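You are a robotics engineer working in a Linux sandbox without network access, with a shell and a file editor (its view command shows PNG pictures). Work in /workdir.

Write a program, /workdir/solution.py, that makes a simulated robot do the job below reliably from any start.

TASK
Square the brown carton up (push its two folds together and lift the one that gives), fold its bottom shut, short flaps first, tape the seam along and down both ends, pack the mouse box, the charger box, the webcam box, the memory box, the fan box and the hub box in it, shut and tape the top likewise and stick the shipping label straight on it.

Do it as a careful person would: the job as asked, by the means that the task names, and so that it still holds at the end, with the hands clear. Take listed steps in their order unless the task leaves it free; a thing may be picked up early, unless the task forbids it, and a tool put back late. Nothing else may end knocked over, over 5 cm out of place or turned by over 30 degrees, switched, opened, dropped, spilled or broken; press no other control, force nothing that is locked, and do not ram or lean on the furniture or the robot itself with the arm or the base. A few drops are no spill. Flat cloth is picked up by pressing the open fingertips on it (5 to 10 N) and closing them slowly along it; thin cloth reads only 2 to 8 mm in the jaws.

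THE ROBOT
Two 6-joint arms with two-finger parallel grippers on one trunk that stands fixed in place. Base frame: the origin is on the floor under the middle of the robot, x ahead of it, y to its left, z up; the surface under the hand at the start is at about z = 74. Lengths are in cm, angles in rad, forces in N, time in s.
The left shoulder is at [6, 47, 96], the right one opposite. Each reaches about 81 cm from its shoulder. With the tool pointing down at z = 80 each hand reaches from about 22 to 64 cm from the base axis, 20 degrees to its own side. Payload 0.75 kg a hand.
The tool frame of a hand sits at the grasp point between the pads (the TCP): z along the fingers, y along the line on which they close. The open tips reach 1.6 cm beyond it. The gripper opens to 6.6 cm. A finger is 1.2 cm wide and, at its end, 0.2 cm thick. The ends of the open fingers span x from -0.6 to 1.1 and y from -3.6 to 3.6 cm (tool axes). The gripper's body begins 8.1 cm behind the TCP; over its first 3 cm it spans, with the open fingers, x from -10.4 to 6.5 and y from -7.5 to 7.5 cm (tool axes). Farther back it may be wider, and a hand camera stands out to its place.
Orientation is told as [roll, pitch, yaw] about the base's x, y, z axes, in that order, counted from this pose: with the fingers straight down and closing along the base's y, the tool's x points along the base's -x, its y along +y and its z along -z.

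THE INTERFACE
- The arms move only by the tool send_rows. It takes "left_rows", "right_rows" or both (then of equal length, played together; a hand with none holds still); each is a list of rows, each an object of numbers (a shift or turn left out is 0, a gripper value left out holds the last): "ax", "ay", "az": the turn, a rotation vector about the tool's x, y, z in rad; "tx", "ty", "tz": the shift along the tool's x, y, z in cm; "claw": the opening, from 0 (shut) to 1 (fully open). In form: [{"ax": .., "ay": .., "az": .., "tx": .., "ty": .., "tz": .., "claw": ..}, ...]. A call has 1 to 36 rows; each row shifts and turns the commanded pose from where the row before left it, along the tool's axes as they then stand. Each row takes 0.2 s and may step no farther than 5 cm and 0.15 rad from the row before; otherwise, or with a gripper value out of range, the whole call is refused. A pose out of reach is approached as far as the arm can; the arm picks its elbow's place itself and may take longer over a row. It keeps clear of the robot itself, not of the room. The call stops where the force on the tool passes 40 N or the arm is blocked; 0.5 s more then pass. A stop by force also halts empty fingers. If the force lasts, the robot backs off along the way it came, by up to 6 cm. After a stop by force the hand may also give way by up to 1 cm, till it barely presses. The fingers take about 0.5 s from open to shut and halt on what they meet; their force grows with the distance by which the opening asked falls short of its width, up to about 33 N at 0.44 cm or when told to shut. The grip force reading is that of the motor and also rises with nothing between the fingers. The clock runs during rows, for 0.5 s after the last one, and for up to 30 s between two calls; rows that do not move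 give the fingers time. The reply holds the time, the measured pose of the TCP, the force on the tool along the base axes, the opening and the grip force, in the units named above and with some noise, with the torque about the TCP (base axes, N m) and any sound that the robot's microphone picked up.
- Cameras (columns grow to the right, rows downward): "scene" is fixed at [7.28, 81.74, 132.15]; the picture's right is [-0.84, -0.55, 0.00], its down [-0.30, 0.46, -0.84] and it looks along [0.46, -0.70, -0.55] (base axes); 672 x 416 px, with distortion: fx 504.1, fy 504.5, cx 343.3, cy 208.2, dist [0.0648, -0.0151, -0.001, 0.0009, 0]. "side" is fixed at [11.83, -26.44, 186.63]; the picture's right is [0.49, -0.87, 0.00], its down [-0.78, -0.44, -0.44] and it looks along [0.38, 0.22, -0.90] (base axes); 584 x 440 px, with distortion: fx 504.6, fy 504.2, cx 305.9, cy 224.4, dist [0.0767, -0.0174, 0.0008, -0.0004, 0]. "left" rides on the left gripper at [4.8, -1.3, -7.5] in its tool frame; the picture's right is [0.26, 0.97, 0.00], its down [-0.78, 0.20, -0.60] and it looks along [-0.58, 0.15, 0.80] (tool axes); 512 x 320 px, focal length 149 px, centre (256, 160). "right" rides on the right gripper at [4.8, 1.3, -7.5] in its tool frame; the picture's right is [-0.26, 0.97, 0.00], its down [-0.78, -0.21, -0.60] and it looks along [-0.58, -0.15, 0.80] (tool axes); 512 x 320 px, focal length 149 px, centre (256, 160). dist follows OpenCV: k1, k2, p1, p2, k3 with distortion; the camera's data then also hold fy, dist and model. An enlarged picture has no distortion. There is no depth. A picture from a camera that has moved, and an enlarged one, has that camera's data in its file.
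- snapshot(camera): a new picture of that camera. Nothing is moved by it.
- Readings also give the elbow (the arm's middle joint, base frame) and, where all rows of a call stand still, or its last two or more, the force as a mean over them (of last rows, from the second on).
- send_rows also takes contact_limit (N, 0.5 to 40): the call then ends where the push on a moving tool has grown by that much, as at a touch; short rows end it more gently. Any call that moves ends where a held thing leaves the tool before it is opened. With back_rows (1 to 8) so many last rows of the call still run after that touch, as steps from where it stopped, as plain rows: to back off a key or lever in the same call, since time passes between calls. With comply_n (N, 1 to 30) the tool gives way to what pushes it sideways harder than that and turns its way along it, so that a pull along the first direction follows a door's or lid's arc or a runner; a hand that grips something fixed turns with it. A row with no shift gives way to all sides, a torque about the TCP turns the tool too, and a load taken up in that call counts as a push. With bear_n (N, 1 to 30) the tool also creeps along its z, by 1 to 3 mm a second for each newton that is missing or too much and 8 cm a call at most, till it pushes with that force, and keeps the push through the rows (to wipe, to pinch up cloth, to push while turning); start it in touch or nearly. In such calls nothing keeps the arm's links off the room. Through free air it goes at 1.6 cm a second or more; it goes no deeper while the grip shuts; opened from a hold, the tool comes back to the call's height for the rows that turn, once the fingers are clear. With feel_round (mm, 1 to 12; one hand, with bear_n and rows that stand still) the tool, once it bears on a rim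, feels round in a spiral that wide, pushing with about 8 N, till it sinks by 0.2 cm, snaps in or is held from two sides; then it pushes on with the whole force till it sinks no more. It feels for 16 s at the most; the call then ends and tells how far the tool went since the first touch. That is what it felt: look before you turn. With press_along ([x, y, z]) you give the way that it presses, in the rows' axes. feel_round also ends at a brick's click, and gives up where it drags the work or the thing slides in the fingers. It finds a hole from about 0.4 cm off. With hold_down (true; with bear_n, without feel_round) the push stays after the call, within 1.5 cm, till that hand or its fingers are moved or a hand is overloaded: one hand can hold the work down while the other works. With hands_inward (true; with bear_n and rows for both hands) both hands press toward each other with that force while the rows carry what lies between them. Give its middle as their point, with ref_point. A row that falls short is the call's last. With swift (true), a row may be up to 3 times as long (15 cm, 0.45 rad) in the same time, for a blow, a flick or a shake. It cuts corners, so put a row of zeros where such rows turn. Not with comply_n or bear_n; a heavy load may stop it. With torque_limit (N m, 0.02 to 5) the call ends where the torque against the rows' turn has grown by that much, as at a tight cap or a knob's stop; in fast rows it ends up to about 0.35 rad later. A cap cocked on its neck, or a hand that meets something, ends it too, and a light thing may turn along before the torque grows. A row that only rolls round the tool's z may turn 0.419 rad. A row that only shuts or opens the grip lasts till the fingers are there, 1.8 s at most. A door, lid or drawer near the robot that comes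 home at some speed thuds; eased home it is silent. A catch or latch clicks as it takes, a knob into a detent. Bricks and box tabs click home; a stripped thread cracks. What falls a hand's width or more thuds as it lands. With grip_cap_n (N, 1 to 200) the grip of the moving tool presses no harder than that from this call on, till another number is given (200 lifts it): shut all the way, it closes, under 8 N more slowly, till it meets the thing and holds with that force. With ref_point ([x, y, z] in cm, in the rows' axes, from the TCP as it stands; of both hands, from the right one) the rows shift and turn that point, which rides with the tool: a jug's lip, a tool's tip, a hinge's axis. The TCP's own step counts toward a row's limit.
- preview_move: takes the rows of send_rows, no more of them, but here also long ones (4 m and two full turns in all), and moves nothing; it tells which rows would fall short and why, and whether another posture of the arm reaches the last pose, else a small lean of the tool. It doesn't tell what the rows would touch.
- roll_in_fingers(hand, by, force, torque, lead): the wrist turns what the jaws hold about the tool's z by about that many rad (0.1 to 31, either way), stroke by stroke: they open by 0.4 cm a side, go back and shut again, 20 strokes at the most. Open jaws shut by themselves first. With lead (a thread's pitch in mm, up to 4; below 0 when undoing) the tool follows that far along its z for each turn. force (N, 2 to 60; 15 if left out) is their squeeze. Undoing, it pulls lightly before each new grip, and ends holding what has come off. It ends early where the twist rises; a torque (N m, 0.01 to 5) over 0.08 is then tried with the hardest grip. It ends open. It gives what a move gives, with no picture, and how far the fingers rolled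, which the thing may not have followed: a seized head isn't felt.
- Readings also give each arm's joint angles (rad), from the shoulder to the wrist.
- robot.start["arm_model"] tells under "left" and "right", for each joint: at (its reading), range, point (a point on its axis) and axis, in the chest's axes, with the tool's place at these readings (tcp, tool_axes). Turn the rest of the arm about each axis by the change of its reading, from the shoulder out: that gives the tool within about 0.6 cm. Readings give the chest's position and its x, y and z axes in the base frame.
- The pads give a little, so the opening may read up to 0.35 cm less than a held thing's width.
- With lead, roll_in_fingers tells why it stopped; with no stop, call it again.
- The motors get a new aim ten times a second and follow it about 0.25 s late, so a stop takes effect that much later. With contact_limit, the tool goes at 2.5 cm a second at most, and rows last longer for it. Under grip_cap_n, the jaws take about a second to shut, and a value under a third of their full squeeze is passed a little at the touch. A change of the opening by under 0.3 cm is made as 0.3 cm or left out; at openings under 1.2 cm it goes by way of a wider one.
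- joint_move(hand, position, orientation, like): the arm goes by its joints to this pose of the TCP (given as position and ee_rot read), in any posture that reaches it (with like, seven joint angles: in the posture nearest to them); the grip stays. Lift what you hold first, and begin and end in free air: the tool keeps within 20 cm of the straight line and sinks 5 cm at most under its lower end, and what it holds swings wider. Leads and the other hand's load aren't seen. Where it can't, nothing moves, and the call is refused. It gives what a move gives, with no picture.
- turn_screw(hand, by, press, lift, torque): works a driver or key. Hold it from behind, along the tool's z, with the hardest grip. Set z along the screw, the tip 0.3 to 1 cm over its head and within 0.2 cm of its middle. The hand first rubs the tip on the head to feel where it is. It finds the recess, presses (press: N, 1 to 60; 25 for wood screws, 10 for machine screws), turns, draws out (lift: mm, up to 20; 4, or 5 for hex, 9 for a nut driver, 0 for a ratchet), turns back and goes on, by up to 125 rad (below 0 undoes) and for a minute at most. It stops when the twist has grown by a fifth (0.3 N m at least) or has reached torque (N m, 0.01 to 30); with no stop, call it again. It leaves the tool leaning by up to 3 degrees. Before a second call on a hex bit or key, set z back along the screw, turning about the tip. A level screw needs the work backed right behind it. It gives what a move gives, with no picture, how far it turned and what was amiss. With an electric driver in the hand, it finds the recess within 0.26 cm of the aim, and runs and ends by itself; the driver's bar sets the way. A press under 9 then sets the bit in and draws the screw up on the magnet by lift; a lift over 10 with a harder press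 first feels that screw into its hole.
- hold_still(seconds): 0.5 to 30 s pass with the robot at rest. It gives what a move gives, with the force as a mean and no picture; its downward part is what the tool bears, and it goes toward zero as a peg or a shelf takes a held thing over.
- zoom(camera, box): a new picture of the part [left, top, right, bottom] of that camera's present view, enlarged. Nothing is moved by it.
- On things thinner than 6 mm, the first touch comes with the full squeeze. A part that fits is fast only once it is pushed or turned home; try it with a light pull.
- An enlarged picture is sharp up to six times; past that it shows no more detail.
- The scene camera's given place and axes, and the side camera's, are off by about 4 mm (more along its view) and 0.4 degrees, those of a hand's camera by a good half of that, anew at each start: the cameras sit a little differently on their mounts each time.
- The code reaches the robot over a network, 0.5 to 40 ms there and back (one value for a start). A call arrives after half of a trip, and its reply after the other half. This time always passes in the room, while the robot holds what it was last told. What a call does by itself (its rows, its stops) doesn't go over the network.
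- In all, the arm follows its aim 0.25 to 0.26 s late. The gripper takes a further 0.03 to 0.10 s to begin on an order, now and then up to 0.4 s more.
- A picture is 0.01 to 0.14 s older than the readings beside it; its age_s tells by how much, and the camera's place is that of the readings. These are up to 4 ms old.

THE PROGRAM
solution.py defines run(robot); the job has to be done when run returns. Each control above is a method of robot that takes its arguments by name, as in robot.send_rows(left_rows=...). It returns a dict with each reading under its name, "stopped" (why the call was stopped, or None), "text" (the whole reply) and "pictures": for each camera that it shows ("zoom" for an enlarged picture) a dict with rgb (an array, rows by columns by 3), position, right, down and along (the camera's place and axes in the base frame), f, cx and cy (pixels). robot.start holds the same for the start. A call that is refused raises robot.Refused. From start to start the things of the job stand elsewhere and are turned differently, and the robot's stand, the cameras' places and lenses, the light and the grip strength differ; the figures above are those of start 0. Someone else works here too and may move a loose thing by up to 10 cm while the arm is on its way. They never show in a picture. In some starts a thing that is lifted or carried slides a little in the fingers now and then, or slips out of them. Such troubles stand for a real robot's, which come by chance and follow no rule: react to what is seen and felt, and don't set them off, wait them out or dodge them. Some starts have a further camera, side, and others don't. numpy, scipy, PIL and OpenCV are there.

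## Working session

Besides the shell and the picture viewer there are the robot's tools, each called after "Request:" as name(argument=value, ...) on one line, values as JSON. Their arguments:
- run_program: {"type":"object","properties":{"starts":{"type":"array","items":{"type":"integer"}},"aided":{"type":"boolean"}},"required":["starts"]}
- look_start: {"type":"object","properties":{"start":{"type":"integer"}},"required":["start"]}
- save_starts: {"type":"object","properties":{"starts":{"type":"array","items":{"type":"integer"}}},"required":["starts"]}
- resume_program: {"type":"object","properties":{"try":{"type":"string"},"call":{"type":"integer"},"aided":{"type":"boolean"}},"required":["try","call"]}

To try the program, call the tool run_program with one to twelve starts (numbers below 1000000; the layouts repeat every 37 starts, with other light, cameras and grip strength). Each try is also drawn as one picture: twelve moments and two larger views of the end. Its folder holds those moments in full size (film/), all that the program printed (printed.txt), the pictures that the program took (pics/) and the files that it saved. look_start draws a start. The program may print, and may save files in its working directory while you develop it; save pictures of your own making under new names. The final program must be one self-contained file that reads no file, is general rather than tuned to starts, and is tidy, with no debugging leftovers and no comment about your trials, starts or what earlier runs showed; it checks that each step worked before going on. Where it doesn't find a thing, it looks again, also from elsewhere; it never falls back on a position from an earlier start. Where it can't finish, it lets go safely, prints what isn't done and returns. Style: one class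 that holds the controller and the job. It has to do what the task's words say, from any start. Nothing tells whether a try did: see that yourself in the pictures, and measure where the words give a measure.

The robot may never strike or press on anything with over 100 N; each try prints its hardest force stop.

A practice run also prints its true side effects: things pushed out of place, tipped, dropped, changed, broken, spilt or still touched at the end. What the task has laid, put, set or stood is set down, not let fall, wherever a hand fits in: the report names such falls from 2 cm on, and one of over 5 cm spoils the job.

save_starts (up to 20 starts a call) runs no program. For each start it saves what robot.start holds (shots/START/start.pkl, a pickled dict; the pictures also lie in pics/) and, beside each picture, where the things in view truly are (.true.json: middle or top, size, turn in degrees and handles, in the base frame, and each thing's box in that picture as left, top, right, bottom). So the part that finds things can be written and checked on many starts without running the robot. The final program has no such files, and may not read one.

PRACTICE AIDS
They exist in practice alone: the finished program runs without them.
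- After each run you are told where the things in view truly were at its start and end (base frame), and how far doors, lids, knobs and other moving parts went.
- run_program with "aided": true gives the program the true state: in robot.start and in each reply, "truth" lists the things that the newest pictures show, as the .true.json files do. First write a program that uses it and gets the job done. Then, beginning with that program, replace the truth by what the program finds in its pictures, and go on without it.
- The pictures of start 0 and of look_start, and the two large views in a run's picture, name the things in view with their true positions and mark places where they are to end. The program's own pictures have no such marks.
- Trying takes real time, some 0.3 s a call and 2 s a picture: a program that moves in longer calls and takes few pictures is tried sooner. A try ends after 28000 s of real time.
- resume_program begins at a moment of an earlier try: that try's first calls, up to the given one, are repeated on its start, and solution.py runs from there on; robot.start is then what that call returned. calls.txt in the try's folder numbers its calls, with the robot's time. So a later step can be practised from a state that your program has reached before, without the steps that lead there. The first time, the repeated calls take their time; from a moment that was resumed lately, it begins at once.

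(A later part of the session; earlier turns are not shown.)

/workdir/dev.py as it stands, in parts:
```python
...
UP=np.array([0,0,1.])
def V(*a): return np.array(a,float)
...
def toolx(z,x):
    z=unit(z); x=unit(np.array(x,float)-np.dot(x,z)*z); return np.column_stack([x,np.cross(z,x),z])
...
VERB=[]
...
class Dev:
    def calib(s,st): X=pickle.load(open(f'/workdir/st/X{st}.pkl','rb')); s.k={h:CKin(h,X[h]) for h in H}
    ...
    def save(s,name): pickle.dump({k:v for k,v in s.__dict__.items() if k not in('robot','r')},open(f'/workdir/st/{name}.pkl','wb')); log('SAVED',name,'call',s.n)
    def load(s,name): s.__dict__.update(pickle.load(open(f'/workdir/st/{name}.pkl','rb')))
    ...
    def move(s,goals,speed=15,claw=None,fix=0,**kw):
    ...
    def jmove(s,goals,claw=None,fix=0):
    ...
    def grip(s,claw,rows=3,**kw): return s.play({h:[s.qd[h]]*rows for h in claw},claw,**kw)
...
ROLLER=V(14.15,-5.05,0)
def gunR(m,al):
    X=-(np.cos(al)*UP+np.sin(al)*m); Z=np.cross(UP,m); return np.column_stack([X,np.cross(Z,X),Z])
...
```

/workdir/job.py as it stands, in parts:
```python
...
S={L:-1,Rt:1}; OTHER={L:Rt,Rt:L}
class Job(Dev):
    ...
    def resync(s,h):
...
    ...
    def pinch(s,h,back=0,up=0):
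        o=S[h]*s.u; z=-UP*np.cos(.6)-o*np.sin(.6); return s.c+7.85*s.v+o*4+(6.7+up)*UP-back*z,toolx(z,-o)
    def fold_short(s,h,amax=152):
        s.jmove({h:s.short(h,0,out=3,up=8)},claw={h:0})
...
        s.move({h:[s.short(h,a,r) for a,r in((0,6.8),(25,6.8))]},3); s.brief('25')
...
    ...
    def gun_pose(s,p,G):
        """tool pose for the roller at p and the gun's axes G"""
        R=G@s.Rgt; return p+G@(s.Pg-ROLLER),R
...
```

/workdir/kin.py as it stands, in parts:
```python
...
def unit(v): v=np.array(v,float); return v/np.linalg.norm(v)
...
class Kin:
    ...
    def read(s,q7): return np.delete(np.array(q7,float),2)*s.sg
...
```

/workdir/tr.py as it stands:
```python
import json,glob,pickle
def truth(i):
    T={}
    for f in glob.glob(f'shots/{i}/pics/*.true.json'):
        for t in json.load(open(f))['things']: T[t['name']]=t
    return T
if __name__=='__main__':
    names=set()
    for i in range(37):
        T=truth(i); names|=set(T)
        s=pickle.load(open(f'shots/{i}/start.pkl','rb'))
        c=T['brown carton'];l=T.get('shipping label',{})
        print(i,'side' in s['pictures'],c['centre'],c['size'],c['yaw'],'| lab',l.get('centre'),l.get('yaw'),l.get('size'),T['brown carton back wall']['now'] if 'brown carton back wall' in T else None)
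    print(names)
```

```bash
cd /workdir && cat kin.py dev.py
```

```text
import numpy as np
from scipy.spatial.transform import Rotation as Rot
def rv(R): return Rot.from_matrix(R).as_rotvec()
def ex(v): return Rot.from_rotvec(np.array(v,float)).as_matrix()
def Rx(a): c,s=np.cos(a),np.sin(a); return np.array([[1,0,0],[0,c,-s],[0,s,c]])
def Ry(a): c,s=np.cos(a),np.sin(a); return np.array([[c,0,s],[0,1,0],[-s,0,c]])
def Rz(a): c,s=np.cos(a),np.sin(a); return np.array([[c,-s,0],[s,c,0],[0,0,1]])
def unit(v): v=np.array(v,float); return v/np.linalg.norm(v)
R0=np.diag([-1.,1.,-1.])
def wrap(a): return (a+np.pi)%(2*np.pi)-np.pi
class Kin:
    """q = yaw, shoulder, elbow, forearm roll, wrist pitch, wrist roll; mirror-free signs (as the right arm)."""
    def __init__(s,side,model=None):
        s.sg=np.array([-1,1,1,-1,1,-1.]) if side=='left' else np.ones(6)
        s.S=np.array([6,47. if side=='left' else -47.,96]); s.a=np.hypot(30,5.955); s.off=np.arctan2(5.955,30); s.b=30.; s.c=19.97
        s.lo=np.array([-3.054,-1.815,.5,-3.054,-1.8326,-3.054]); s.hi=np.array([3.054,1.2217,3.1067,3.054,2.199,3.054])
    def read(s,q7): return np.delete(np.array(q7,float),2)*s.sg
    def frames(s,q):
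        A=Rz(q[0]); E=s.S+A@Ry(q[1]+s.off)@[0,0,s.a]
        F=A@Ry(q[1]+q[2]-np.pi/2); W=E+F[:,0]*s.b
        G=F@Rx(q[3]); T=G@Ry(q[4])@Rx(q[5])
        P=W+T[:,0]*s.c
        R=T@np.array([[0,0,1],[0,1,0],[-1,0,0.]])
        ax=np.array([[0,0,1.],A[:,1],A[:,1],F[:,0],G[:,1],T[:,0]]); pt=np.array([s.S,s.S,E,W,W,W])
        return P,R,ax,pt
    def fk(s,q): return s.frames(q)[:2]
    def jac(s,q):
        P,R,ax,pt=s.frames(q); return np.vstack([np.cross(ax,P-pt).T,ax.T])
    def ik(s,p,R,ref=None):
        w=p-R[:,2]*s.c-s.S; r=np.hypot(w[0],w[1]); d=np.linalg.norm(w)
        if d>s.a+s.b-.15 or d<5: return None
        q=np.zeros(6); q[0]=np.arctan2(w[1],w[0])
        t=np.arctan2(r,w[2]); al=np.arccos((s.a**2+d*d-s.b**2)/(2*s.a*d)); be=np.arccos((s.b**2+d*d-s.a**2)/(2*s.b*d))
        q[1]=t-al-s.off; q[2]=t+be-q[1]
        T=(Rz(q[0])@Ry(q[1]+q[2]-np.pi/2)).T@R@np.array([[0,0,1],[0,1,0],[-1,0,0.]]).T
        b=np.arccos(np.clip(T[0,0],-1,1)); a=np.arctan2(T[1,0],-T[2,0]); c=np.arctan2(T[0,1],T[0,2])
        o=[np.r_[q[:3],a,b,c],np.r_[q[:3],wrap(a+np.pi),-b,wrap(c+np.pi)]]
        if ref is None: return o[0]
        for k in o: k[[3,5]]=ref[[3,5]]+wrap(k[[3,5]]-ref[[3,5]])
        return min(o,key=lambda k:np.abs(k-ref).sum())
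    def ok(s,q,m=.03): return q is not None and (q>s.lo+m).all() and (q<s.hi-m).all()
class CKin(Kin):
    """calibrated: x = joint offsets, base shift, base turn, camera shift, camera turn"""
    def __init__(s,side,x): Kin.__init__(s,side); s.x=np.array(x); s.B=ex(s.x[9:12]); s.nom=Kin(side)
    def frames(s,q):
        P,R,ax,pt=s.nom.frames(q+s.x[:6]); f=lambda X:s.S+(X-s.S)@s.B.T+s.x[6:9]
        return f(P),s.B@R,ax@s.B.T,f(pt)
    def ik(s,p,R,ref=None):
        q=s.nom.ik(s.S+s.B.T@(p-s.S-s.x[6:9]),s.B.T@R,None if ref is None else ref+s.x[:6])
        return None if q is None else q-s.x[:6]
import numpy as np, cv2, time, pickle
from kin import *
np.set_printoptions(precision=2,suppress=True,linewidth=170)
LOG=open('log.txt','w',buffering=1)
def log(*a): print(*a,file=LOG)
H=('left','right'); L,Rt=H
UP=np.array([0,0,1.])
def V(*a): return np.array(a,float)
def meas(r,h): return np.array(r[h+'_position'],float), Rot.from_euler('xyz',r[h+'_ee_rot']).as_matrix()@R0
def tool(z,y):
    z=unit(z); y=unit(np.array(y,float)-np.dot(y,z)*z); return np.column_stack([np.cross(y,z),y,z])
def toolx(z,x):
    z=unit(z); x=unit(np.array(x,float)-np.dot(x,z)*z); return np.column_stack([x,np.cross(z,x),z])
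PLAY=np.radians([.12,.8,.6,.1,.25,.1])
VERB=[]
FLEX=V(0,1,1,3,3,0)/20000
NOM={h:Kin(h) for h in H}
class Dev:
    def calib(s,st): X=pickle.load(open(f'/workdir/st/X{st}.pkl','rb')); s.k={h:CKin(h,X[h]) for h in H}
    def __init__(s,robot):
        s.robot=robot; s.r=robot.start; s.k={h:Kin(h) for h in H}; s.n=0
        s.qd={};s.lead={};s.bias={};s.cmd={};s.way={h:np.zeros(6) for h in H};s.load_n={h:0 for h in H}
        for h in H: s.sync(h,True)
        s.claw={h:s.r[h+'_width']/6.6 for h in H}
    def qm(s,h): return s.k[h].read(s.r[h+'_joint angles'])
    def at(s,h): return s.k[h].fk(s.qm(h))
    def aim(s,h): return s.k[h].fk(s.qd[h])
    def sync(s,h,first=False):
        s.qd[h]=s.qm(h); s.bias[h]=np.zeros(6)
        if first: s.lead[h]=np.zeros(6)
        s.cmd[h]=NOM[h].fk(s.qd[h])
    def save(s,name): pickle.dump({k:v for k,v in s.__dict__.items() if k not in('robot','r')},open(f'/workdir/st/{name}.pkl','wb')); log('SAVED',name,'call',s.n)
    def load(s,name): s.__dict__.update(pickle.load(open(f'/workdir/st/{name}.pkl','rb')))
    def ff(s,h,q):
        P,R,ax,pt=NOM[h].frames(q); E,W=pt[2],pt[3]; G=W+8*R[:,2]; lev=lambda c,j:np.cross(c-pt[j],-UP)@ax[j]/30
        g=lev(G,1)+lev(W,1)+.7*lev(E,1); w=s.load_n[h]*30*np.array([lev(P,j) for j in range(6)])*FLEX
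        return np.radians([0,.2+.31*g,.35,2.2*lev(G,3),.9*lev(G,4),0])+w,np.radians([.22,.48+.15*g,.48,.27,.3,.22])
    def row(s,h,q):
        sag,fr=s.ff(h,q); s.way[h]=np.clip(s.way[h]+4*(q-s.qd[h])/fr,-1,1); s.bias[h]*=np.exp(-np.abs(q-s.qd[h]).max()*1.5); s.qd[h]=q
        p,R=s.cmd[h]; p1,R1=NOM[h].fk(q-sag+s.way[h]*fr+s.bias[h])
        t=R.T@(p1-p); a=rv(R.T@R1)
        f=min(1,4.95/max(np.linalg.norm(t),1e-9),.148/max(np.linalg.norm(a),1e-9)); t=t*f; a=a*f
        s.cmd[h]=(p+R@t,R@ex(a))
        return dict(zip(('tx','ty','tz','ax','ay','az'),map(float,np.r_[t,a])))
    def play(s,Q,claw=None,**kw):
        n=len(next(iter(Q.values())))
        for i in range(0,n,36):
            rows={h:[s.row(h,q) for q in Q[h][i:i+36]] for h in Q}
            for h,c in (claw or {}).items(): rows[h][0]['claw']=c; s.claw[h]=c
            claw=None
            s.r=s.robot.send_rows(**{h+'_rows':w for h,w in rows.items()},**kw); s.n+=1
            if s.r['stopped'] or 'out of reach' in s.r['text']:
                log('STOP',s.n,s.r['stopped'] or 'REACH')
                for h in Q: s.sync(h)
                return False
        return True
    def move(s,goals,speed=15,claw=None,fix=0,**kw):
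        goals={h:(g if isinstance(g,list) else [g]) for h,g in goals.items()}
        Q={h:[] for h in goals}; last={h:s.aim(h) for h in goals}; ref={h:s.qd[h] for h in goals}
        for i in range(len(next(iter(goals.values())))):
            D={h:(goals[h][i][0]-last[h][0],rv(goals[h][i][1]@last[h][1].T)) for h in goals}
            n=max(1,int(np.ceil(max(max(np.linalg.norm(d)/(.2*speed),np.linalg.norm(a)/min(.12,.012*speed)) for d,a in D.values()))))
            for h,(d,a) in D.items():
                for j in range(1,n+1):
                    p,R=last[h][0]+d*j/n,ex(a*j/n)@last[h][1]
                    q=s.k[h].ik(p,R,ref[h])
                    if not s.k[h].ok(q): raise RuntimeError(f'unreachable {h} {p} {R[:,2]} {q}')
                    ref[h]=q; Q[h].append(q)
                last[h]=goals[h][i]
        ok=s.play(Q,claw,**kw)
        if ok and fix: s.fix(list(goals),fix)
        return ok
    def jmove(s,goals,claw=None,fix=0):
        G={}
        for h,g in goals.items():
            G[h]=g if isinstance(g,np.ndarray) else s.k[h].ik(*g)
            if not s.k[h].ok(G[h]): raise RuntimeError(f'unreachable {h} {g} {G[h]}')
        n=2
        while True:
            Q={h:[s.qd[h]+(G[h]-s.qd[h])*i/n for i in range(n+1)] for h in G}
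            P=[[s.k[h].fk(q) for q in Q[h]] for h in G]
            if all(np.linalg.norm(a[0]-b[0])<4.2 and np.linalg.norm(rv(a[1].T@b[1]))<.125 for p in P for a,b in zip(p,p[1:])): break
            n+=2
        ok=s.play({h:Q[h][1:] for h in Q},claw)
        if ok and fix: s.fix(list(goals),fix)
    def fix(s,hands,tol=.2):
        for it in range(3):
            todo=[h for h in hands if np.linalg.norm(s.at(h)[0]-s.aim(h)[0])>tol or np.linalg.norm(rv(s.at(h)[1].T@s.aim(h)[1]))>.015]
            if not todo: break
            for h in todo:
                e=s.qd[h]-s.qm(h); s.bias[h]+=e*(abs(e)>.0012); s.way[h]=np.where(abs(e)>.0012,np.sign(e),s.way[h])
                if VERB: log('fix',h,np.degrees(e),s.at(h)[0]-s.aim(h)[0])
            s.play({h:[s.qd[h]]*2 for h in todo})
    def grip(s,claw,rows=3,**kw): return s.play({h:[s.qd[h]]*rows for h in claw},claw,**kw)
    def show(s,tag=''):
        log(tag,'n',s.n,'t',s.r.get('t'),' | '.join(f"{h[0]} {s.at(h)[0]} e{s.at(h)[0]-s.aim(h)[0]} F{V(*s.r[h+'_force']).round()} w{s.r[h+'_width']}" for h in H))
    def snap(s,cam):
        r=s.robot.snapshot(camera=cam); s.n+=1; s.truth={t['name']:t for t in r.get('truth',[])}; return r['pictures'][cam]
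    def zoom(s,cam,centre,radius,name=None):
        p=s.cams[cam]; q=np.array([p['right'],p['down'],p['along']])@(centre-p['position']); u=q[:2]/q[2]*p['f']+[p['cx'],p['cy']]; r=radius*p['f']/q[2]
        Hh,W=p['shape']; b=[max(0,u[0]-r*1.3),max(0,u[1]-r),min(W,u[0]+r*1.3),min(Hh,u[1]+r)]
        r=s.robot.zoom(camera=cam,box=[int(x) for x in b]); s.n+=1; z=r['pictures']['zoom']; s.truth={t['name']:t for t in r.get('truth',[])}
        if name: cv2.imwrite(name+'.png',z['rgb'][...,::-1])
        return z
    def init_cams(s): s.cams={c:{**{k:v for k,v in p.items() if k!='rgb'},'shape':p['rgb'].shape[:2]} for c,p in s.r['pictures'].items() if c in('scene','side')}
    def angles(s,tag=''):
        T={t['name']:t for t in s.r.get('truth',[])}
        c=T.get('brown carton',{})
        log(tag,c.get('centre'),c.get('yaw'),c.get('tilt'),{''.join(w[0] if w!='back' else 'k' for w in n.split()[2:]):t['now'] for n,t in T.items() if 'now' in t})
    def brief(s,tag=''):
        T={t['name']:t for t in s.r.get('truth',[])}
        c=T.get('brown carton',{})
        log(tag,'n',s.n,' | '.join(f"{h[0]} e{(s.at(h)[0]-s.aim(h)[0]).round(1)} F{V(*s.r[h+'_force']).round().astype(int)}" for h in H),c.get('centre'),c.get('yaw'),c.get('tilt'),' '.join(''.join(w[0] if w!='back' else 'k' for w in n.split()[2:])+'=%.0f'%t['now'] for n,t in sorted(T.items()) if 'now' in t))
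ROLLER=V(14.15,-5.05,0)
def gunR(m,al):
    X=-(np.cos(al)*UP+np.sin(al)*m); Z=np.cross(UP,m); return np.column_stack([X,np.cross(Z,X),Z])
def gun_true(t,y):
    """centre and axes of the gun from its truth and its rough y axis"""
    c=V(*t['centre']); h=V(*t['handles'][0])-c; y=unit(y-np.dot(y,h)*h/(h@h)); h=unit(h); a=np.arctan2(1.7,9.4)
    X=-h*np.cos(a)-y*np.sin(a); Y=y*np.cos(a)-h*np.sin(a); return c,np.column_stack([X,Y,np.cross(X,Y)])
def lookpose(h,cam,target,up=UP):
    """tool pose that puts the hand camera at cam, looking at target"""
    s=-1 if h=='left' else 1
    A=np.column_stack([unit([-.26*s,.97,0]),unit([-.78,-.21*s,-.6]),unit([-.58,-.15*s,.8])]); U,_,Vt=np.linalg.svd(A); A=U@Vt
    z=unit(target-cam); x=unit(np.cross(z,up)); R=np.column_stack([x,np.cross(z,x),z])@A.T
    return cam-R@V(4.8,1.3*s,-7.5),R
def hzoom(d,h,centre,radius,name=None):
    p,R=d.at(h); s=-1 if h=='left' else 1
    A=np.column_stack([unit([-.26*s,.97,0]),unit([-.78,-.21*s,-.6]),unit([-.58,-.15*s,.8])])
    q=A.T@(R.T@(centre-p)-V(4.8,1.3*s,-7.5)); u=q[:2]/q[2]*149+[256,160]; r=radius*149/q[2]
    r=d.robot.zoom(camera=h,box=[int(x) for x in (max(0,u[0]-r*1.6),max(0,u[1]-r),min(512,u[0]+r*1.6),min(320,u[1]+r))]); d.n+=1
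    z=r['pictures']['zoom']; d.truth={t['name']:t for t in r.get('truth',[])}
    if name: cv2.imwrite(name+'.png',z['rgb'][...,::-1])
    return z
DRY=[]
def carton_true(truth):
    """front wall centre, long axis, tube axis (signs as the truth gives them)"""
    T={t['name'][13:]:t for t in truth if 'carton' in t['name']}
    w=[V(*t['axis']) for n,t in T.items() if n.endswith('wall')]; u=[V(*t['axis']) for n,t in sorted(T.items()) if n.endswith('flap') and n[0] in 'fb']
    return V(*T['']['centre']) if '' in T else V(0,0,0),u[0] if u else V(0,0,0),w[0] if w else V(0,0,0)
```

```bash
cd /workdir && cat job.py solution.py dry.py lg m.py
```

```text
from dev import *
S={L:-1,Rt:1}; OTHER={L:Rt,Rt:L}
class Job(Dev):
    def frame(s,x,y,yaw,z=None):
        s.c=V(x,y,z or s.c[2]); s.u=V(np.cos(np.radians(yaw)),np.sin(np.radians(yaw)),0); s.v=np.cross(UP,s.u)
    def P(s,u,v,w=0): return s.c+s.u*u+s.v*v+UP*w
    def pic(s,tag,cam='side',r=20): s.zoom(cam,s.c,r,tag); s.brief(tag)
    def resync(s,h):
        p,R=s.cmd[h]; s.r=s.robot.joint_move(hand=h,position=p.tolist(),orientation=Rot.from_matrix(R@R0).as_euler('xyz').tolist()); s.n+=1; log('resync',s.r['stopped'],np.degrees(s.qd[h]-s.qm(h)))
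    def short(s,h,a,r=5,out=0,up=0,side=6.25):
        o=S[h]*s.u; a=np.radians(a); z=unit(-UP-o*(.45 if a<2.2 else .2)+s.v*.35); R=toolx(z,-s.v)
        tip=s.c+o*(10.9+out)+r*(UP*np.cos(a)-o*np.sin(a))+.45*(o*np.cos(a)+UP*np.sin(a))+up*UP+side*s.v
        return tip-1.5*z,R
    def pinch(s,h,back=0,up=0):
        o=S[h]*s.u; z=-UP*np.cos(.6)-o*np.sin(.6); return s.c+7.85*s.v+o*4+(6.7+up)*UP-back*z,toolx(z,-o)
    def fold_short(s,h,amax=152):
        s.jmove({h:s.short(h,0,out=3,up=8)},claw={h:0})
        s.move({h:s.short(h,0,6.8,out=1.5)},fix=.2)
        s.move({h:[s.short(h,a,r) for a,r in((0,6.8),(25,6.8))]},3); s.brief('25')
        s.move({h:[s.short(h,a,r,side=5.5) for a,r in((50,6.3),(70,5.5),(90,5),(115,5),(135,5),(amax,5))]},8); s.grip({h:0},20); s.pic('in'+h)
        s.move({h:[s.short(h,a,r,side=5.5) for a,r in((120,5),(90,5),(40,5),(15,12))]},10); s.pic('out'+h)
    def long(s,h,a,r=6,out=0,up=0,on=0):
        o=-S[h]*s.v; a=np.radians(a); z=unit(-o+.3*s.u-.55*UP); R=toolx(z,-UP)
        n=o*np.cos(a)+UP*np.sin(a)
        tip=s.c+.4*UP+o*(7.85+out-on)+r*(UP*np.cos(a)-o*np.sin(a))+.2*n+up*UP+s.u*s.mid
        return tip-1.6*z+n*abs(n@R[:,0])*.55+n*abs(n@R[:,1])*.2,R
    def gun_pose(s,p,G):
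        """tool pose for the roller at p and the gun's axes G"""
        R=G@s.Rgt; return p+G@(s.Pg-ROLLER),R
    def take_gun(s,c,yaw):
        G=Rz(np.radians(yaw)); s.Pg=V(-4.6,-1.7,-.4); s.Rgt=Ry(-.25)@R0; r=c+G@ROLLER; s.gun0=(r,G)
        s.jmove({Rt:s.gun_pose(r+12*UP,G)},claw={Rt:.7}); s.move({Rt:s.gun_pose(r,G)},fix=.2); s.grip({Rt:0},5)
        tip=V(.65,0,-2.9); s.load_n[Rt]=4.4
        W=[(r+G@(tip-Ry(a)@tip-V(a*4,0,0)),G@Ry(a)) for a in (.25,.5,.75,.95)]; W.append((W[-1][0]+5*UP,W[-1][1])); s.gunway=W
        s.move({Rt:[s.gun_pose(*w) for w in W]},8)
    def roll(s,u,w,al): return s.gun_pose(s.P(u,0,w),gunR(-s.u,np.radians(al)))
    def gun_state(s,tag,cam='scene',r=16):
        p,R=s.at(Rt); G=R@s.Rgt.T; ro=p-G@(s.Pg-ROLLER); s.zoom(cam,ro+3*UP,r,tag); t=s.truth.get('red tape gun'); A=np.array([s.u,s.v,UP])
        if t and not DRY: cg,Gw=gun_true(t,G[:,1]); log('   gun read',A@(ro-s.c),'true',A@(cg+Gw@ROLLER-s.c),'rot',np.degrees(rv(G.T@Gw)).round(),'Tq',V(*s.r['right_torque']))
        s.brief(tag)
import sys; sys.path.insert(0,'/workdir')
from job import *
def run(robot):
    d=Job(robot); d.load('t2'); d.calib(4); d.mid=0; VERB.append(1)
    d.jmove({Rt:(V(35,-30,110),d.aim(Rt)[1])})
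    W=[d.pinch(L,0,1.5)]
    for f in (.33,.66,1): d.frame(39+f*1.5,-2.6-f,-95+75*f); W.append(d.pinch(L,0,1.5))
    d.move({L:W+[d.pinch(L)]},8); d.grip({L:.7}); d.move({L:d.pinch(L,10)}); d.pic('a')
    if not DRY:
        T=d.truth; c=(V(*T['brown carton']['centre'])+V(*T['brown carton back wall']['centre']))/2; d.frame(c[0],c[1],T['brown carton']['yaw'])
    d.jmove({h:d.long(h,0,out=4,up=8) for h in H},claw={L:0}); log(d.qd)
    d.move({h:d.long(h,0,out=1.5) for h in H},fix=.2); d.pic('l0')
    d.move({h:[d.long(h,a) for a in (0,15,30)] for h in H},6); d.pic('l1')
    d.move({h:[d.long(h,a,r) for a,r in ((50,6),(70,5.5),(90,4.5))] for h in H},6); d.brief('l2')
    d.move({L:d.long(L,90,4.5,on=5,up=-1)},6); d.brief('l3')
    d.move({Rt:[d.long(Rt,90,4.5,up=3),d.long(Rt,90,4.5,up=8,out=12)]}); d.pic('l4'); d.save('t3')
    d.take_gun(V(42.6,-42.5,76.9),-3); d.gun_state('g0'); log(d.qd)
    d.move({Rt:[d.gun_pose(V(46,-32,90),gunR(unit([-.7,-.7,0]),.1)),d.gun_pose(V(52,-20,90),gunR(-d.u,.17)),d.roll(16,-4,10)]},12,fix=.2); log(d.qd); d.gun_state('g1'); d.save('t4')
    if DRY: d.move({Rt:[d.roll(12,-5,10),d.roll(12,2,10),d.roll(-12,2,55),d.roll(-12,-14,55)]})
"""dry run of solution.py on an ideal robot: python3 dry.py START [state]"""
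import sys,os,pickle,runpy,numpy as np
sys.path.insert(0,'/workdir'); os.makedirs('/tmp/dry',exist_ok=True); os.chdir('/tmp/dry')
import dev
from dev import *
from tr import truth
n=sys.argv[1]; dev.DRY.append(1)
class Fake:
    dry=True
    class Refused(Exception): pass
    def __init__(s):
        s.start=pickle.load(open(f'/workdir/shots/{n}/start.pkl','rb')); os.chdir('/workdir'); s.start['truth']=list(truth(n).values()); os.chdir('/tmp/dry')
    def rep(s):
        r=dict(s.start); d=s.d
        for h in H: r[h+'_joint angles']=np.insert(d.qd[h]*d.k[h].sg,2,0)
        r['pictures']=dict(r['pictures'],zoom=r['pictures']['scene']); return r
    def __getattr__(s,k): return lambda **kw: s.rep()
f=Fake(); init=Dev.__init__; row=Dev.row; stat={h:[] for h in H}
def i2(s,r): f.d=s; init(s,r)
def r2(s,h,q):
    if np.abs(q-s.qd[h]).max()>.45: print('JUMP',s.n,h,q-s.qd[h])
    stat[h].append(q); return row(s,h,q)
Dev.__init__=i2; Dev.row=r2; Dev.save=lambda s,n:None
runpy.run_path('/workdir/solution.py')['run'](f)
for h in H:
    if stat[h]: print(h,'min',np.min(stat[h],0),'max',np.max(stat[h],0))
#!/bin/bash
cat $(ls -dt /workdir/runs/*/ | head -1)log.txt
import sys,glob,cv2,numpy as np,os
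run=sorted(glob.glob('/workdir/runs/*'),key=os.path.getmtime)[-1]
a=sys.argv[1:]
if a and os.path.isdir('/workdir/runs/'+a[0]): run='/workdir/runs/'+a.pop(0)
cols=int(a[0]); w=int(a[1]); fs=[]
for pat in a[2:]: fs+=sorted(glob.glob(run+'/'+pat))
ims=[]
for f in fs:
    im=cv2.imread(f); im=cv2.resize(im,(w,int(w*im.shape[0]/im.shape[1])),interpolation=cv2.INTER_AREA if im.shape[1]>w else cv2.INTER_CUBIC); cv2.putText(im,os.path.basename(f)[:-4],(3,14),0,.5,(0,0,255),1); ims.append(im)
h=max(i.shape[0] for i in ims); ims=[np.pad(i,((0,h-i.shape[0]),(0,0),(0,0))) for i in ims]
while len(ims)%cols: ims.append(np.zeros_like(ims[0]))
cv2.imwrite('/workdir/v/m.png',np.vstack([np.hstack(ims[i:i+cols]) for i in range(0,len(ims),cols)])); print(run,len(fs))
```

View /workdir/start0/pics/000_scene.png

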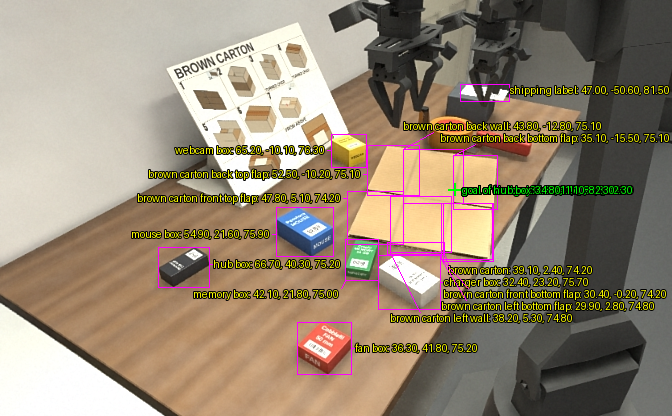

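```bash
cd /workdir && python3 dry.py 4 2>&1 | tail -5; cat /tmp/dry/log.txt; python3 -c "
import pickle
for n in ('t1','t2'):
    d=pickle.load(open('st/'+n+'.pkl','rb')); print(n,d['qd'],d['c'],d['u'])
"; cat s_flap.py
```

```text
    ~~~~~~^^^^^^^^^^^^^^^^^^^^^^
  File "/workdir/dev.py", line 67, in move
    if not s.k[h].ok(q): raise RuntimeError(f'unreachable {h} {p} {R[:,2]} {q}')
                         ^^^^^^^^^^^^^^^^^^^^^^^^^^^^^^^^^^^^^^^^^^^^^^^^^^^^^^^
RuntimeError: unreachable left [ 43.33   4.77 100.  ] [ 0.36 -0.44 -0.83] [-0.82  0.32  1.45 -0.12  0.75 -3.08]
t1 {'left': array([-0.75409668,  0.36516261,  1.18956594, -0.2069195 ,  1.05546388,
       -0.73020826]), 'right': array([0.64615804, 0.49405314, 1.24008476, 0.42889489, 1.06143064,
       2.12615037])} [38.95 -2.6  91.8 ] [-0.08715574 -0.9961947   0.        ]
t2 {'left': array([-0.67119355,  0.71787261,  0.83637151, -0.59203459,  1.23430362,
       -2.10419622]), 'right': array([ 0.77733325,  0.19691942,  1.45323   , -0.0445271 ,  0.98675848,
        0.91610598])} [38.95 -2.6  91.8 ] [-0.08715574 -0.9961947   0.        ]
import sys; sys.path.insert(0,'/workdir')
from job import *
def run(robot):
    d=Job(robot); d.load('t0'); d.calib(4); d.frame(38.95,-2.6,-95,91.8); d.mid=0
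    d.hi={h:PLAY.copy() for h in H}; d.lo={h:-PLAY for h in H}; d.resync(L); VERB.append(1)
    d.fold_short(L); d.save('t1')
    d.jmove({L:d.pinch(L,8)},claw={L:.7})
    d.grip({Rt:.7}); d.move({Rt:d.pinch(Rt,9)}); d.resync(Rt)
    d.move({L:d.pinch(L)},fix=.2); d.grip({L:0},5)
    d.fold_short(Rt); d.save('t2')
    d.grip({L:.7}); d.move({L:d.pinch(L,10)})
    d.jmove({L:d.long(L,0,out=2.5,up=4),Rt:d.long(Rt,0,out=2.5,up=4)},claw={L:0}); log(d.qd)
    d.move({h:d.long(h,0,out=1.5) for h in H},fix=.2); d.pic('l0')
    d.move({h:[d.long(h,a) for a in (0,15,30)] for h in H},6); d.pic('l1')
    d.move({h:[d.long(h,a,r) for a,r in ((50,6),(70,5.5),(90,4.5))] for h in H},6); d.pic('l2')
    d.move({L:d.long(L,90,4.5,on=5,up=-.3)},6); d.pic('l3')
    d.move({Rt:d.long(Rt,90,4.5,up=10)}); d.pic('l4'); d.pic('l5','scene'); d.save('t3')
```

```bash
cd /workdir && python3 - <<'E'
import re
s=open('job.py').read()
s=s.replace("return s.c+7.85*s.v+o*4+(6.7+up)*UP-back*z,toolx(z,-o)","return s.c+7.85*s.v+o*4+(6.7+up)*UP-back*z,toolx(z,-s.u)")
open('job.py','w').write(s)
s=open('solution.py').read()
s=s.replace("d.load('t2'); d.calib(4); d.mid=0; VERB.append(1)\n","""d.load('t1'); d.calib(4); d.mid=0; VERB.append(1); d.way={h:np.zeros(6) for h in H}; d.load_n={h:0 for h in H}
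    d.jmove({L:d.pinch(L,8)},claw={L:.7})
    d.grip({Rt:.7}); d.move({Rt:d.pinch(Rt,9)}); d.resync(Rt)
    d.move({L:d.pinch(L)},fix=.2); d.grip({L:0},5)
    d.fold_short(Rt); d.save('t2')
""")
open('solution.py','w').write(s)
E
python3 - <<'E'
import sys; sys.path.insert(0,'/workdir')
import os; os.chdir('/tmp')
from job import *
u=V(0,-1,0)
for h in H:
    o=S[h]*u; z=-UP*np.cos(.6)-o*np.sin(.6); print(h,toolx(z,-u)[:,0],toolx(z,-o)[:,0])
E
python3 dry.py 4 2>&1 | tail -5; cat /tmp/dry/log.txt | cut -c1-200
```

```text
left [ 0.    0.83 -0.56] [ 0.   -0.83  0.56]
right [0.   0.83 0.56] [0.   0.83 0.56]
    ~~~~~~^^^^^^^^^^^^^^^^^^^^^^^^^^^^^^^^^^^^^^^^^^^^^^^^^^^^^^^^^^^^^^^^^^^^^^^^^^^^^^^^^^^^^^^^^^^^^^^^^^^^^^^^^^^^^^^^^^^^^^^^^^^^^^^
  File "/workdir/dev.py", line 67, in move
    if not s.k[h].ok(q): raise RuntimeError(f'unreachable {h} {p} {R[:,2]} {q}')
                         ^^^^^^^^^^^^^^^^^^^^^^^^^^^^^^^^^^^^^^^^^^^^^^^^^^^^^^^
RuntimeError: unreachable right [ 44.57 -42.59  97.83] [-0.69  0.12 -0.72] [0.07 0.64 1.09 0.1  2.18 0.24]
resync None [0. 0. 0. 0. 0. 0.]
25 n 158 l e[0. 0. 0.] F[0 0 0] | r e[0. 0. 0.] F[0 0 1] [44.5, 1.3, 74.2] -91.0 0 kbf=0 ktf=0 kw=178 fbf=0 lbf=0 ltf=0 lw=2
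inright n 161 l e[0. 0. 0.] F[0 0 0] | r e[0. 0. 0.] F[0 0 1] [44.5, 1.3, 74.2] -91.0 0 kbf=0 ktf=0 kw=178 fbf=0 lbf=0 ltf=0 lw=2
outright n 163 l e[0. 0. 0.] F[0 0 0] | r e[0. 0. 0.] F[0 0 1] [44.5, 1.3, 74.2] -91.0 0 kbf=0 ktf=0 kw=178 fbf=0 lbf=0 ltf=0 lw=2
a n 168 l e[0. 0. 0.] F[0 0 0] | r e[0. 0. 0.] F[0 0 1] [44.5, 1.3, 74.2] -91.0 0 kbf=0 ktf=0 kw=178 fbf=0 lbf=0 ltf=0 lw=2
{'left': array([-0.44,  0.31,  1.48, -1.21,  1.1 ,  1.58]), 'right': array([ 0.76, -0.29,  2.21,  0.8 ,  0.23, -0.94])}
l0 n 171 l e[0. 0. 0.] F[0 0 0] | r e[0. 0. 0.] F[0 0 1] [44.5, 1.3, 74.2] -91.0 0 kbf=0 ktf=0 kw=178 fbf=0 lbf=0 ltf=0 lw=2
l1 n 173 l e[0. 0. 0.] F[0 0 0] | r e[0. 0. 0.] F[0 0 1] [44.5, 1.3, 74.2] -91.0 0 kbf=0 ktf=0 kw=178 fbf=0 lbf=0 ltf=0 lw=2
l2 n 174 l e[0. 0. 0.] F[0 0 0] | r e[0. 0. 0.] F[0 0 1] [44.5, 1.3, 74.2] -91.0 0 kbf=0 ktf=0 kw=178 fbf=0 lbf=0 ltf=0 lw=2
l3 n 175 l e[0. 0. 0.] F[0 0 0] | r e[0. 0. 0.] F[0 0 1] [44.5, 1.3, 74.2] -91.0 0 kbf=0 ktf=0 kw=178 fbf=0 lbf=0 ltf=0 lw=2
l4 n 177 l e[0. 0. 0.] F[0 0 0] | r e[0. 0. 0.] F[0 0 1] [44.5, 1.3, 74.2] -91.0 0 kbf=0 ktf=0 kw=178 fbf=0 lbf=0 ltf=0 lw=2
g0 n 182 l e[0. 0. 0.] F[0 0 0] | r e[0. 0. 0.] F[0 0 1] [44.5, 1.3, 74.2] -91.0 0 kbf=0 ktf=0 kw=178 fbf=0 lbf=0 ltf=0 lw=2
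{'left': array([-0.74,  0.6 ,  1.51, -1.49,  0.74,  1.85]), 'right': array([ 0.07,  0.59,  1.18, -0.01,  2.07,  0.14])}
```

```bash
cd /workdir && python3 - <<'E'
s=open('solution.py').read()
s=s.replace("d.gun_pose(V(46,-32,90),gunR(unit([-.7,-.7,0]),.1)),","d.gun_pose(V(52,-36,84),Rz(-.9)@Ry(1.05)),")
open('solution.py','w').write(s)
E
python3 dry.py 4 2>&1 | tail -3; tail -4 /tmp/dry/log.txt | cut -c1-200
```

```text
    if not s.k[h].ok(q): raise RuntimeError(f'unreachable {h} {p} {R[:,2]} {q}')
                         ^^^^^^^^^^^^^^^^^^^^^^^^^^^^^^^^^^^^^^^^^^^^^^^^^^^^^^^
RuntimeError: unreachable right [ 30.28   0.55 109.43] [ 0.47  0.86 -0.2 ] [ 1.15  0.04  1.97  3.3   0.25 -0.88]
g0 n 182 l e[0. 0. 0.] F[0 0 0] | r e[0. 0. 0.] F[0 0 1] [44.5, 1.3, 74.2] -91.0 0 kbf=0 ktf=0 kw=178 fbf=0 lbf=0 ltf=0 lw=2
{'left': array([-0.74,  0.6 ,  1.51, -1.49,  0.74,  1.85]), 'right': array([ 0.07,  0.59,  1.18, -0.01,  2.07,  0.14])}
{'left': array([-0.74,  0.6 ,  1.51, -1.49,  0.74,  1.85]), 'right': array([0.48, 0.45, 1.42, 1.46, 0.7 , 1.24])}
g1 n 184 l e[0. 0. 0.] F[0 0 0] | r e[0. 0. 0.] F[0 0 1] [44.5, 1.3, 74.2] -91.0 0 kbf=0 ktf=0 kw=178 fbf=0 lbf=0 ltf=0 lw=2
```

```bash
cd /workdir && cat > des2.py <<'E'
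import os; os.chdir('/tmp')
import sys; sys.path.insert(0,'/workdir')
from job import *
K=Kin('right')
def path(c,yaw,pre,top,Pg=V(-4.6,-1.7,-.4)):
    u=V(np.cos(np.radians(yaw)),np.sin(np.radians(yaw)),0); Rgt=Ry(-pre)@R0; q=np.array([.48,.45,1.42,1.46,.7,1.24]); Q=[]
    W=[(15,-6,10),(12.2,-6,10),(12.2,1.2,10),(-11,1.2,55),(-12.2,-6,55),(-13,-6,30)]
    for a,b in zip(W,W[1:]):
        for f in np.linspace(0,1,8):
            uu,w,al=np.array(a)*(1-f)+np.array(b)*f; G=gunR(-u,np.radians(al)); p=V(*c,top)+u*uu+UP*w+G@(Pg-ROLLER)
            q=K.ik(p,G@Rgt,q)
            if q is None: return None
            Q.append(q)
    return np.array(Q)
for top in (92.6,84.6):
  for pre in (.25,.45):
    for c in ((40,-3),(40,3),(36,0),(45,-3)):
        s=''
        for yaw in (-40,-30,-20,-10,0,10):
            Q=path(c,yaw,pre,top)
            s+=' | %3d '%yaw+('    --     ' if Q is None else 'q3 %.2f q5 %.2f'%(Q[:,2].min(),abs(Q[:,4]).min()))
        print(top,pre,c,s)
E
python3 des2.py
```

```text
92.6 0.25 (40, -3)  | -40 q3 1.41 q5 0.04 | -30 q3 1.60 q5 0.11 | -20 q3 1.44 q5 0.17 | -10 q3 1.23 q5 0.27 |   0 q3 0.96 q5 0.40 |  10 q3 0.45 q5 0.57
92.6 0.25 (40, 3)  | -40 q3 1.01 q5 0.08 | -30 q3 1.40 q5 0.01 | -20 q3 1.26 q5 0.10 | -10 q3 1.01 q5 0.21 |   0 q3 0.63 q5 0.35 |  10     --     
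92.6 0.25 (36, 0)  | -40 q3 1.22 q5 0.07 | -30 q3 1.55 q5 0.07 | -20 q3 1.52 q5 0.11 | -10 q3 1.33 q5 0.21 |   0 q3 1.10 q5 0.34 |  10 q3 0.75 q5 0.47
92.6 0.25 (45, -3)  | -40 q3 1.39 q5 0.08 | -30 q3 1.39 q5 0.08 | -20 q3 1.19 q5 0.18 | -10 q3 0.91 q5 0.32 |   0     --      |  10     --     
92.6 0.45 (40, -3)  | -40 q3 1.18 q5 0.15 | -30 q3 1.46 q5 0.25 | -20 q3 1.30 q5 0.18 | -10 q3 1.09 q5 0.11 |   0 q3 0.80 q5 0.13 |  10     --     
92.6 0.45 (40, 3)  | -40 q3 0.64 q5 0.14 | -30 q3 1.20 q5 0.30 | -20 q3 1.09 q5 0.24 | -10 q3 0.83 q5 0.13 |   0     --      |  10     --     
92.6 0.45 (36, 0)  | -40 q3 0.94 q5 0.08 | -30 q3 1.36 q5 0.25 | -20 q3 1.38 q5 0.22 | -10 q3 1.20 q5 0.11 |   0 q3 0.95 q5 0.01 |  10 q3 0.57 q5 0.16
92.6 0.45 (45, -3)  | -40 q3 1.17 q5 0.24 | -30 q3 1.24 q5 0.25 | -20 q3 1.03 q5 0.14 | -10 q3 0.72 q5 0.00 |   0     --      |  10     --     
84.6 0.25 (40, -3)  | -40 q3 1.48 q5 0.29 | -30 q3 1.76 q5 0.33 | -20 q3 1.59 q5 0.40 | -10 q3 1.36 q5 0.51 |   0 q3 1.09 q5 0.65 |  10 q3 0.70 q5 0.83
84.6 0.25 (40, 3)  | -40 q3 1.09 q5 0.22 | -30 q3 1.48 q5 0.25 | -20 q3 1.42 q5 0.31 | -10 q3 1.17 q5 0.42 |   0 q3 0.82 q5 0.56 |  10     --     
84.6 0.25 (36, 0)  | -40 q3 1.29 q5 0.28 | -30 q3 1.63 q5 0.31 | -20 q3 1.68 q5 0.37 | -10 q3 1.47 q5 0.46 |   0 q3 1.23 q5 0.58 |  10 q3 0.91 q5 0.74
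84.6 0.25 (45, -3)  | -40 q3 1.47 q5 0.26 | -30 q3 1.56 q5 0.32 | -20 q3 1.34 q5 0.41 | -10 q3 1.06 q5 0.54 |   0 q3 0.63 q5 0.70 |  10     --     
84.6 0.45 (40, -3)  | -40 q3 1.30 q5 0.08 | -30 q3 1.65 q5 0.04 | -20 q3 1.50 q5 0.08 | -10 q3 1.30 q5 0.19 |   0 q3 1.04 q5 0.34 |  10 q3 0.65 q5 0.51
84.6 0.45 (40, 3)  | -40 q3 0.82 q5 0.02 | -30 q3 1.32 q5 0.12 | -20 q3 1.31 q5 0.07 | -10 q3 1.09 q5 0.12 |   0 q3 0.73 q5 0.26 |  10     --     
84.6 0.45 (36, 0)  | -40 q3 1.06 q5 0.02 | -30 q3 1.47 q5 0.05 | -20 q3 1.58 q5 0.08 | -10 q3 1.41 q5 0.15 |   0 q3 1.17 q5 0.27 |  10 q3 0.86 q5 0.42
84.6 0.45 (45, -3)  | -40 q3 1.30 q5 0.08 | -30 q3 1.45 q5 0.06 | -20 q3 1.26 q5 0.11 | -10 q3 0.99 q5 0.23 |   0 q3 0.54 q5 0.39 |  10     --     
```

```bash
cd /workdir && sed -i 's/d.frame(39+f\*1.5,-2.6-f,-95+75\*f)/d.frame(39+f*.5,-2.6-f,-95+90*f)/' solution.py && python3 dry.py 4 2>&1 | tail -3; tail -4 /tmp/dry/log.txt | cut -c1-200
```

```text
    if not s.k[h].ok(q): raise RuntimeError(f'unreachable {h} {p} {R[:,2]} {q}')
                         ^^^^^^^^^^^^^^^^^^^^^^^^^^^^^^^^^^^^^^^^^^^^^^^^^^^^^^^
RuntimeError: unreachable right [ 17.07  -1.24 107.73] [ 0.28  0.95 -0.15] [ 1.4  -0.12  2.25  3.28  0.42 -1.08]
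g0 n 182 l e[0. 0. 0.] F[0 0 0] | r e[0. 0. 0.] F[0 0 1] [44.5, 1.3, 74.2] -91.0 0 kbf=0 ktf=0 kw=178 fbf=0 lbf=0 ltf=0 lw=2
{'left': array([-0.83,  0.5 ,  1.69, -1.79,  0.44,  1.98]), 'right': array([ 0.07,  0.59,  1.18, -0.01,  2.07,  0.14])}
{'left': array([-0.83,  0.5 ,  1.69, -1.79,  0.44,  1.98]), 'right': array([0.49, 0.65, 1.08, 1.29, 0.96, 1.39])}
g1 n 184 l e[0. 0. 0.] F[0 0 0] | r e[0. 0. 0.] F[0 0 1] [44.5, 1.3, 74.2] -91.0 0 kbf=0 ktf=0 kw=178 fbf=0 lbf=0 ltf=0 lw=2
```

```bash
cd /workdir && python3 - <<'E'
s=open('des2.py').read()
s=s[:s.index('for top in')]+'''
for top in (92.6,84.6):
  for pre in (0,.2):
    for c in ((40,-3),(40,-7),(44,-7),(40,-12),(44,-12),(48,-12)):
        s=''
        for yaw in (-10,0,10,20):
            Q=path(c,yaw,pre,top)
            s+=' | %3d '%yaw+('       --        ' if Q is None else '3:%.2f 4:%.2f 5:%.2f'%(Q[:,2].min(),Q[:,3].max(),abs(Q[:,4]).min()))
        print(top,pre,c,s)
'''
open('des2.py','w').write(s)
E
python3 des2.py
```

```text
92.6 0 (40, -3)  | -10 3:1.31 4:3.13 5:0.65 |   0 3:1.01 4:2.75 5:0.77 |  10 3:0.53 4:2.35 5:0.98 |  20        --        
92.6 0 (40, -7)  | -10 3:1.41 4:3.10 5:0.68 |   0 3:1.14 4:2.70 5:0.80 |  10 3:0.78 4:2.26 5:1.04 |  20        --        
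92.6 0 (44, -7)  | -10 3:1.17 4:2.92 5:0.72 |   0 3:0.82 4:2.52 5:0.88 |  10        --         |  20        --        
92.6 0 (40, -12)  | -10 3:1.50 4:3.04 5:0.71 |   0 3:1.25 4:2.59 5:0.85 |  10 3:0.96 4:2.09 5:1.16 |  20 3:0.52 4:1.65 5:1.50
92.6 0 (44, -12)  | -10 3:1.27 4:2.84 5:0.75 |   0 3:0.97 4:2.40 5:0.96 |  10 3:0.49 4:1.95 5:1.26 |  20        --        
92.6 0 (48, -12)  | -10 3:0.99 4:2.67 5:0.81 |   0 3:0.50 4:2.25 5:1.04 |  10        --         |  20        --        
92.6 0.2 (40, -3)  | -10 3:1.26 4:3.61 5:0.34 |   0 3:0.98 4:3.09 5:0.48 |  10 3:0.48 4:2.58 5:0.65 |  20        --        
92.6 0.2 (40, -7)  | -10 3:1.36 4:3.57 5:0.38 |   0 3:1.11 4:3.04 5:0.50 |  10 3:0.76 4:2.48 5:0.70 |  20        --        
92.6 0.2 (44, -7)  | -10 3:1.14 4:3.29 5:0.42 |   0 3:0.79 4:2.81 5:0.56 |  10        --         |  20        --        
92.6 0.2 (40, -12)  | -10 3:1.46 4:3.51 5:0.40 |   0 3:1.23 4:2.94 5:0.48 |  10 3:0.95 4:2.29 5:0.80 |  20 3:0.50 4:1.75 5:1.26
92.6 0.2 (44, -12)  | -10 3:1.24 4:3.21 5:0.45 |   0 3:0.95 4:2.67 5:0.60 |  10 3:0.46 4:2.11 5:0.95 |  20        --        
92.6 0.2 (48, -12)  | -10 3:0.96 4:2.99 5:0.51 |   0 3:0.45 4:2.46 5:0.71 |  10        --         |  20        --        
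84.6 0 (40, -3)  | -10 3:1.36 4:3.13 5:0.90 |   0 3:1.08 4:2.80 5:1.03 |  10 3:0.66 4:2.42 5:1.18 |  20        --        
84.6 0 (40, -7)  | -10 3:1.46 4:3.11 5:0.96 |   0 3:1.20 4:2.75 5:1.09 |  10 3:0.87 4:2.32 5:1.25 |  20        --        
84.6 0 (44, -7)  | -10 3:1.23 4:2.95 5:0.97 |   0 3:0.90 4:2.59 5:1.12 |  10        --         |  20        --        
84.6 0 (40, -12)  | -10 3:1.55 4:3.06 5:1.03 |   0 3:1.31 4:2.64 5:1.17 |  10 3:1.03 4:2.14 5:1.34 |  20 3:0.65 4:1.66 5:1.53
84.6 0 (44, -12)  | -10 3:1.33 4:2.88 5:1.06 |   0 3:1.04 4:2.46 5:1.21 |  10 3:0.63 4:2.00 5:1.38 |  20        --        
84.6 0 (48, -12)  | -10 3:1.06 4:2.72 5:1.07 |   0 3:0.64 4:2.32 5:1.23 |  10        --         |  20        --        
84.6 0.2 (40, -3)  | -10 3:1.37 4:3.46 5:0.59 |   0 3:1.09 4:3.10 5:0.73 |  10 3:0.70 4:2.69 5:0.90 |  20        --        
84.6 0.2 (40, -7)  | -10 3:1.46 4:3.43 5:0.65 |   0 3:1.21 4:3.06 5:0.79 |  10 3:0.90 4:2.61 5:0.97 |  20        --        
84.6 0.2 (44, -7)  | -10 3:1.24 4:3.26 5:0.67 |   0 3:0.92 4:2.87 5:0.83 |  10        --         |  20        --        
84.6 0.2 (40, -12)  | -10 3:1.55 4:3.39 5:0.71 |   0 3:1.33 4:2.99 5:0.85 |  10 3:1.06 4:2.45 5:1.04 |  20 3:0.71 4:1.86 5:1.31
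84.6 0.2 (44, -12)  | -10 3:1.34 4:3.20 5:0.75 |   0 3:1.06 4:2.77 5:0.91 |  10 3:0.69 4:2.25 5:1.12 |  20        --        
84.6 0.2 (48, -12)  | -10 3:1.08 4:3.02 5:0.78 |   0 3:0.68 4:2.59 5:0.95 |  10        --         |  20        --        
```

```bash
cd /workdir && python3 - <<'E'
s=open('job.py').read()
s=s.replace("s.Rgt=Ry(-.25)@R0","s.Rgt=R0")
s=s.replace("W=[(r+G@(tip-Ry(a)@tip-V(a*4,0,0)),G@Ry(a)) for a in (.25,.5,.75,.95)]","W=[(r+G@(tip-Rz(b)@Ry(a)@tip-V(a*4,0,0)),G@Rz(b)@Ry(a)) for a,b in ((.25,0),(.5,-.2),(.75,-.55),(1,-.9))]")
open('job.py','w').write(s)
s=open('solution.py').read()
s=s.replace("-95+90*f","-95+95*f").replace("d.gun_pose(V(52,-36,84),Rz(-.9)@Ry(1.05)),d.gun_pose(V(52,-20,90),gunR(-d.u,.17))","d.gun_pose(V(54,-24,88),gunR(-d.u,.17))")
open('solution.py','w').write(s)
E
python3 dry.py 4 2>&1 | tail -3; tail -4 /tmp/dry/log.txt | cut -c1-200
```

```text
left min [-1.27 -0.02  0.78 -1.95  0.35 -1.37] max [-0.59  0.72  2.    0.52  1.39  2.13]
right min [-0.08 -0.38  0.97 -0.3   0.54 -2.21] max [1.28 0.84 2.47 2.73 2.04 2.14]
g0 n 182 l e[0. 0. 0.] F[0 0 0] | r e[0. 0. 0.] F[0 0 1] [44.5, 1.3, 74.2] -91.0 0 kbf=0 ktf=0 kw=178 fbf=0 lbf=0 ltf=0 lw=2
{'left': array([-0.86,  0.48,  1.72, -1.94,  0.35,  2.06]), 'right': array([-0.08,  0.79,  0.97,  0.7 ,  2.04,  0.99])}
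{'left': array([-0.86,  0.48,  1.72, -1.94,  0.35,  2.06]), 'right': array([0.48, 0.8 , 0.97, 1.58, 1.13, 1.2 ])}
g1 n 184 l e[0. 0. 0.] F[0 0 0] | r e[0. 0. 0.] F[0 0 1] [44.5, 1.3, 74.2] -91.0 0 kbf=0 ktf=0 kw=178 fbf=0 lbf=0 ltf=0 lw=2
```

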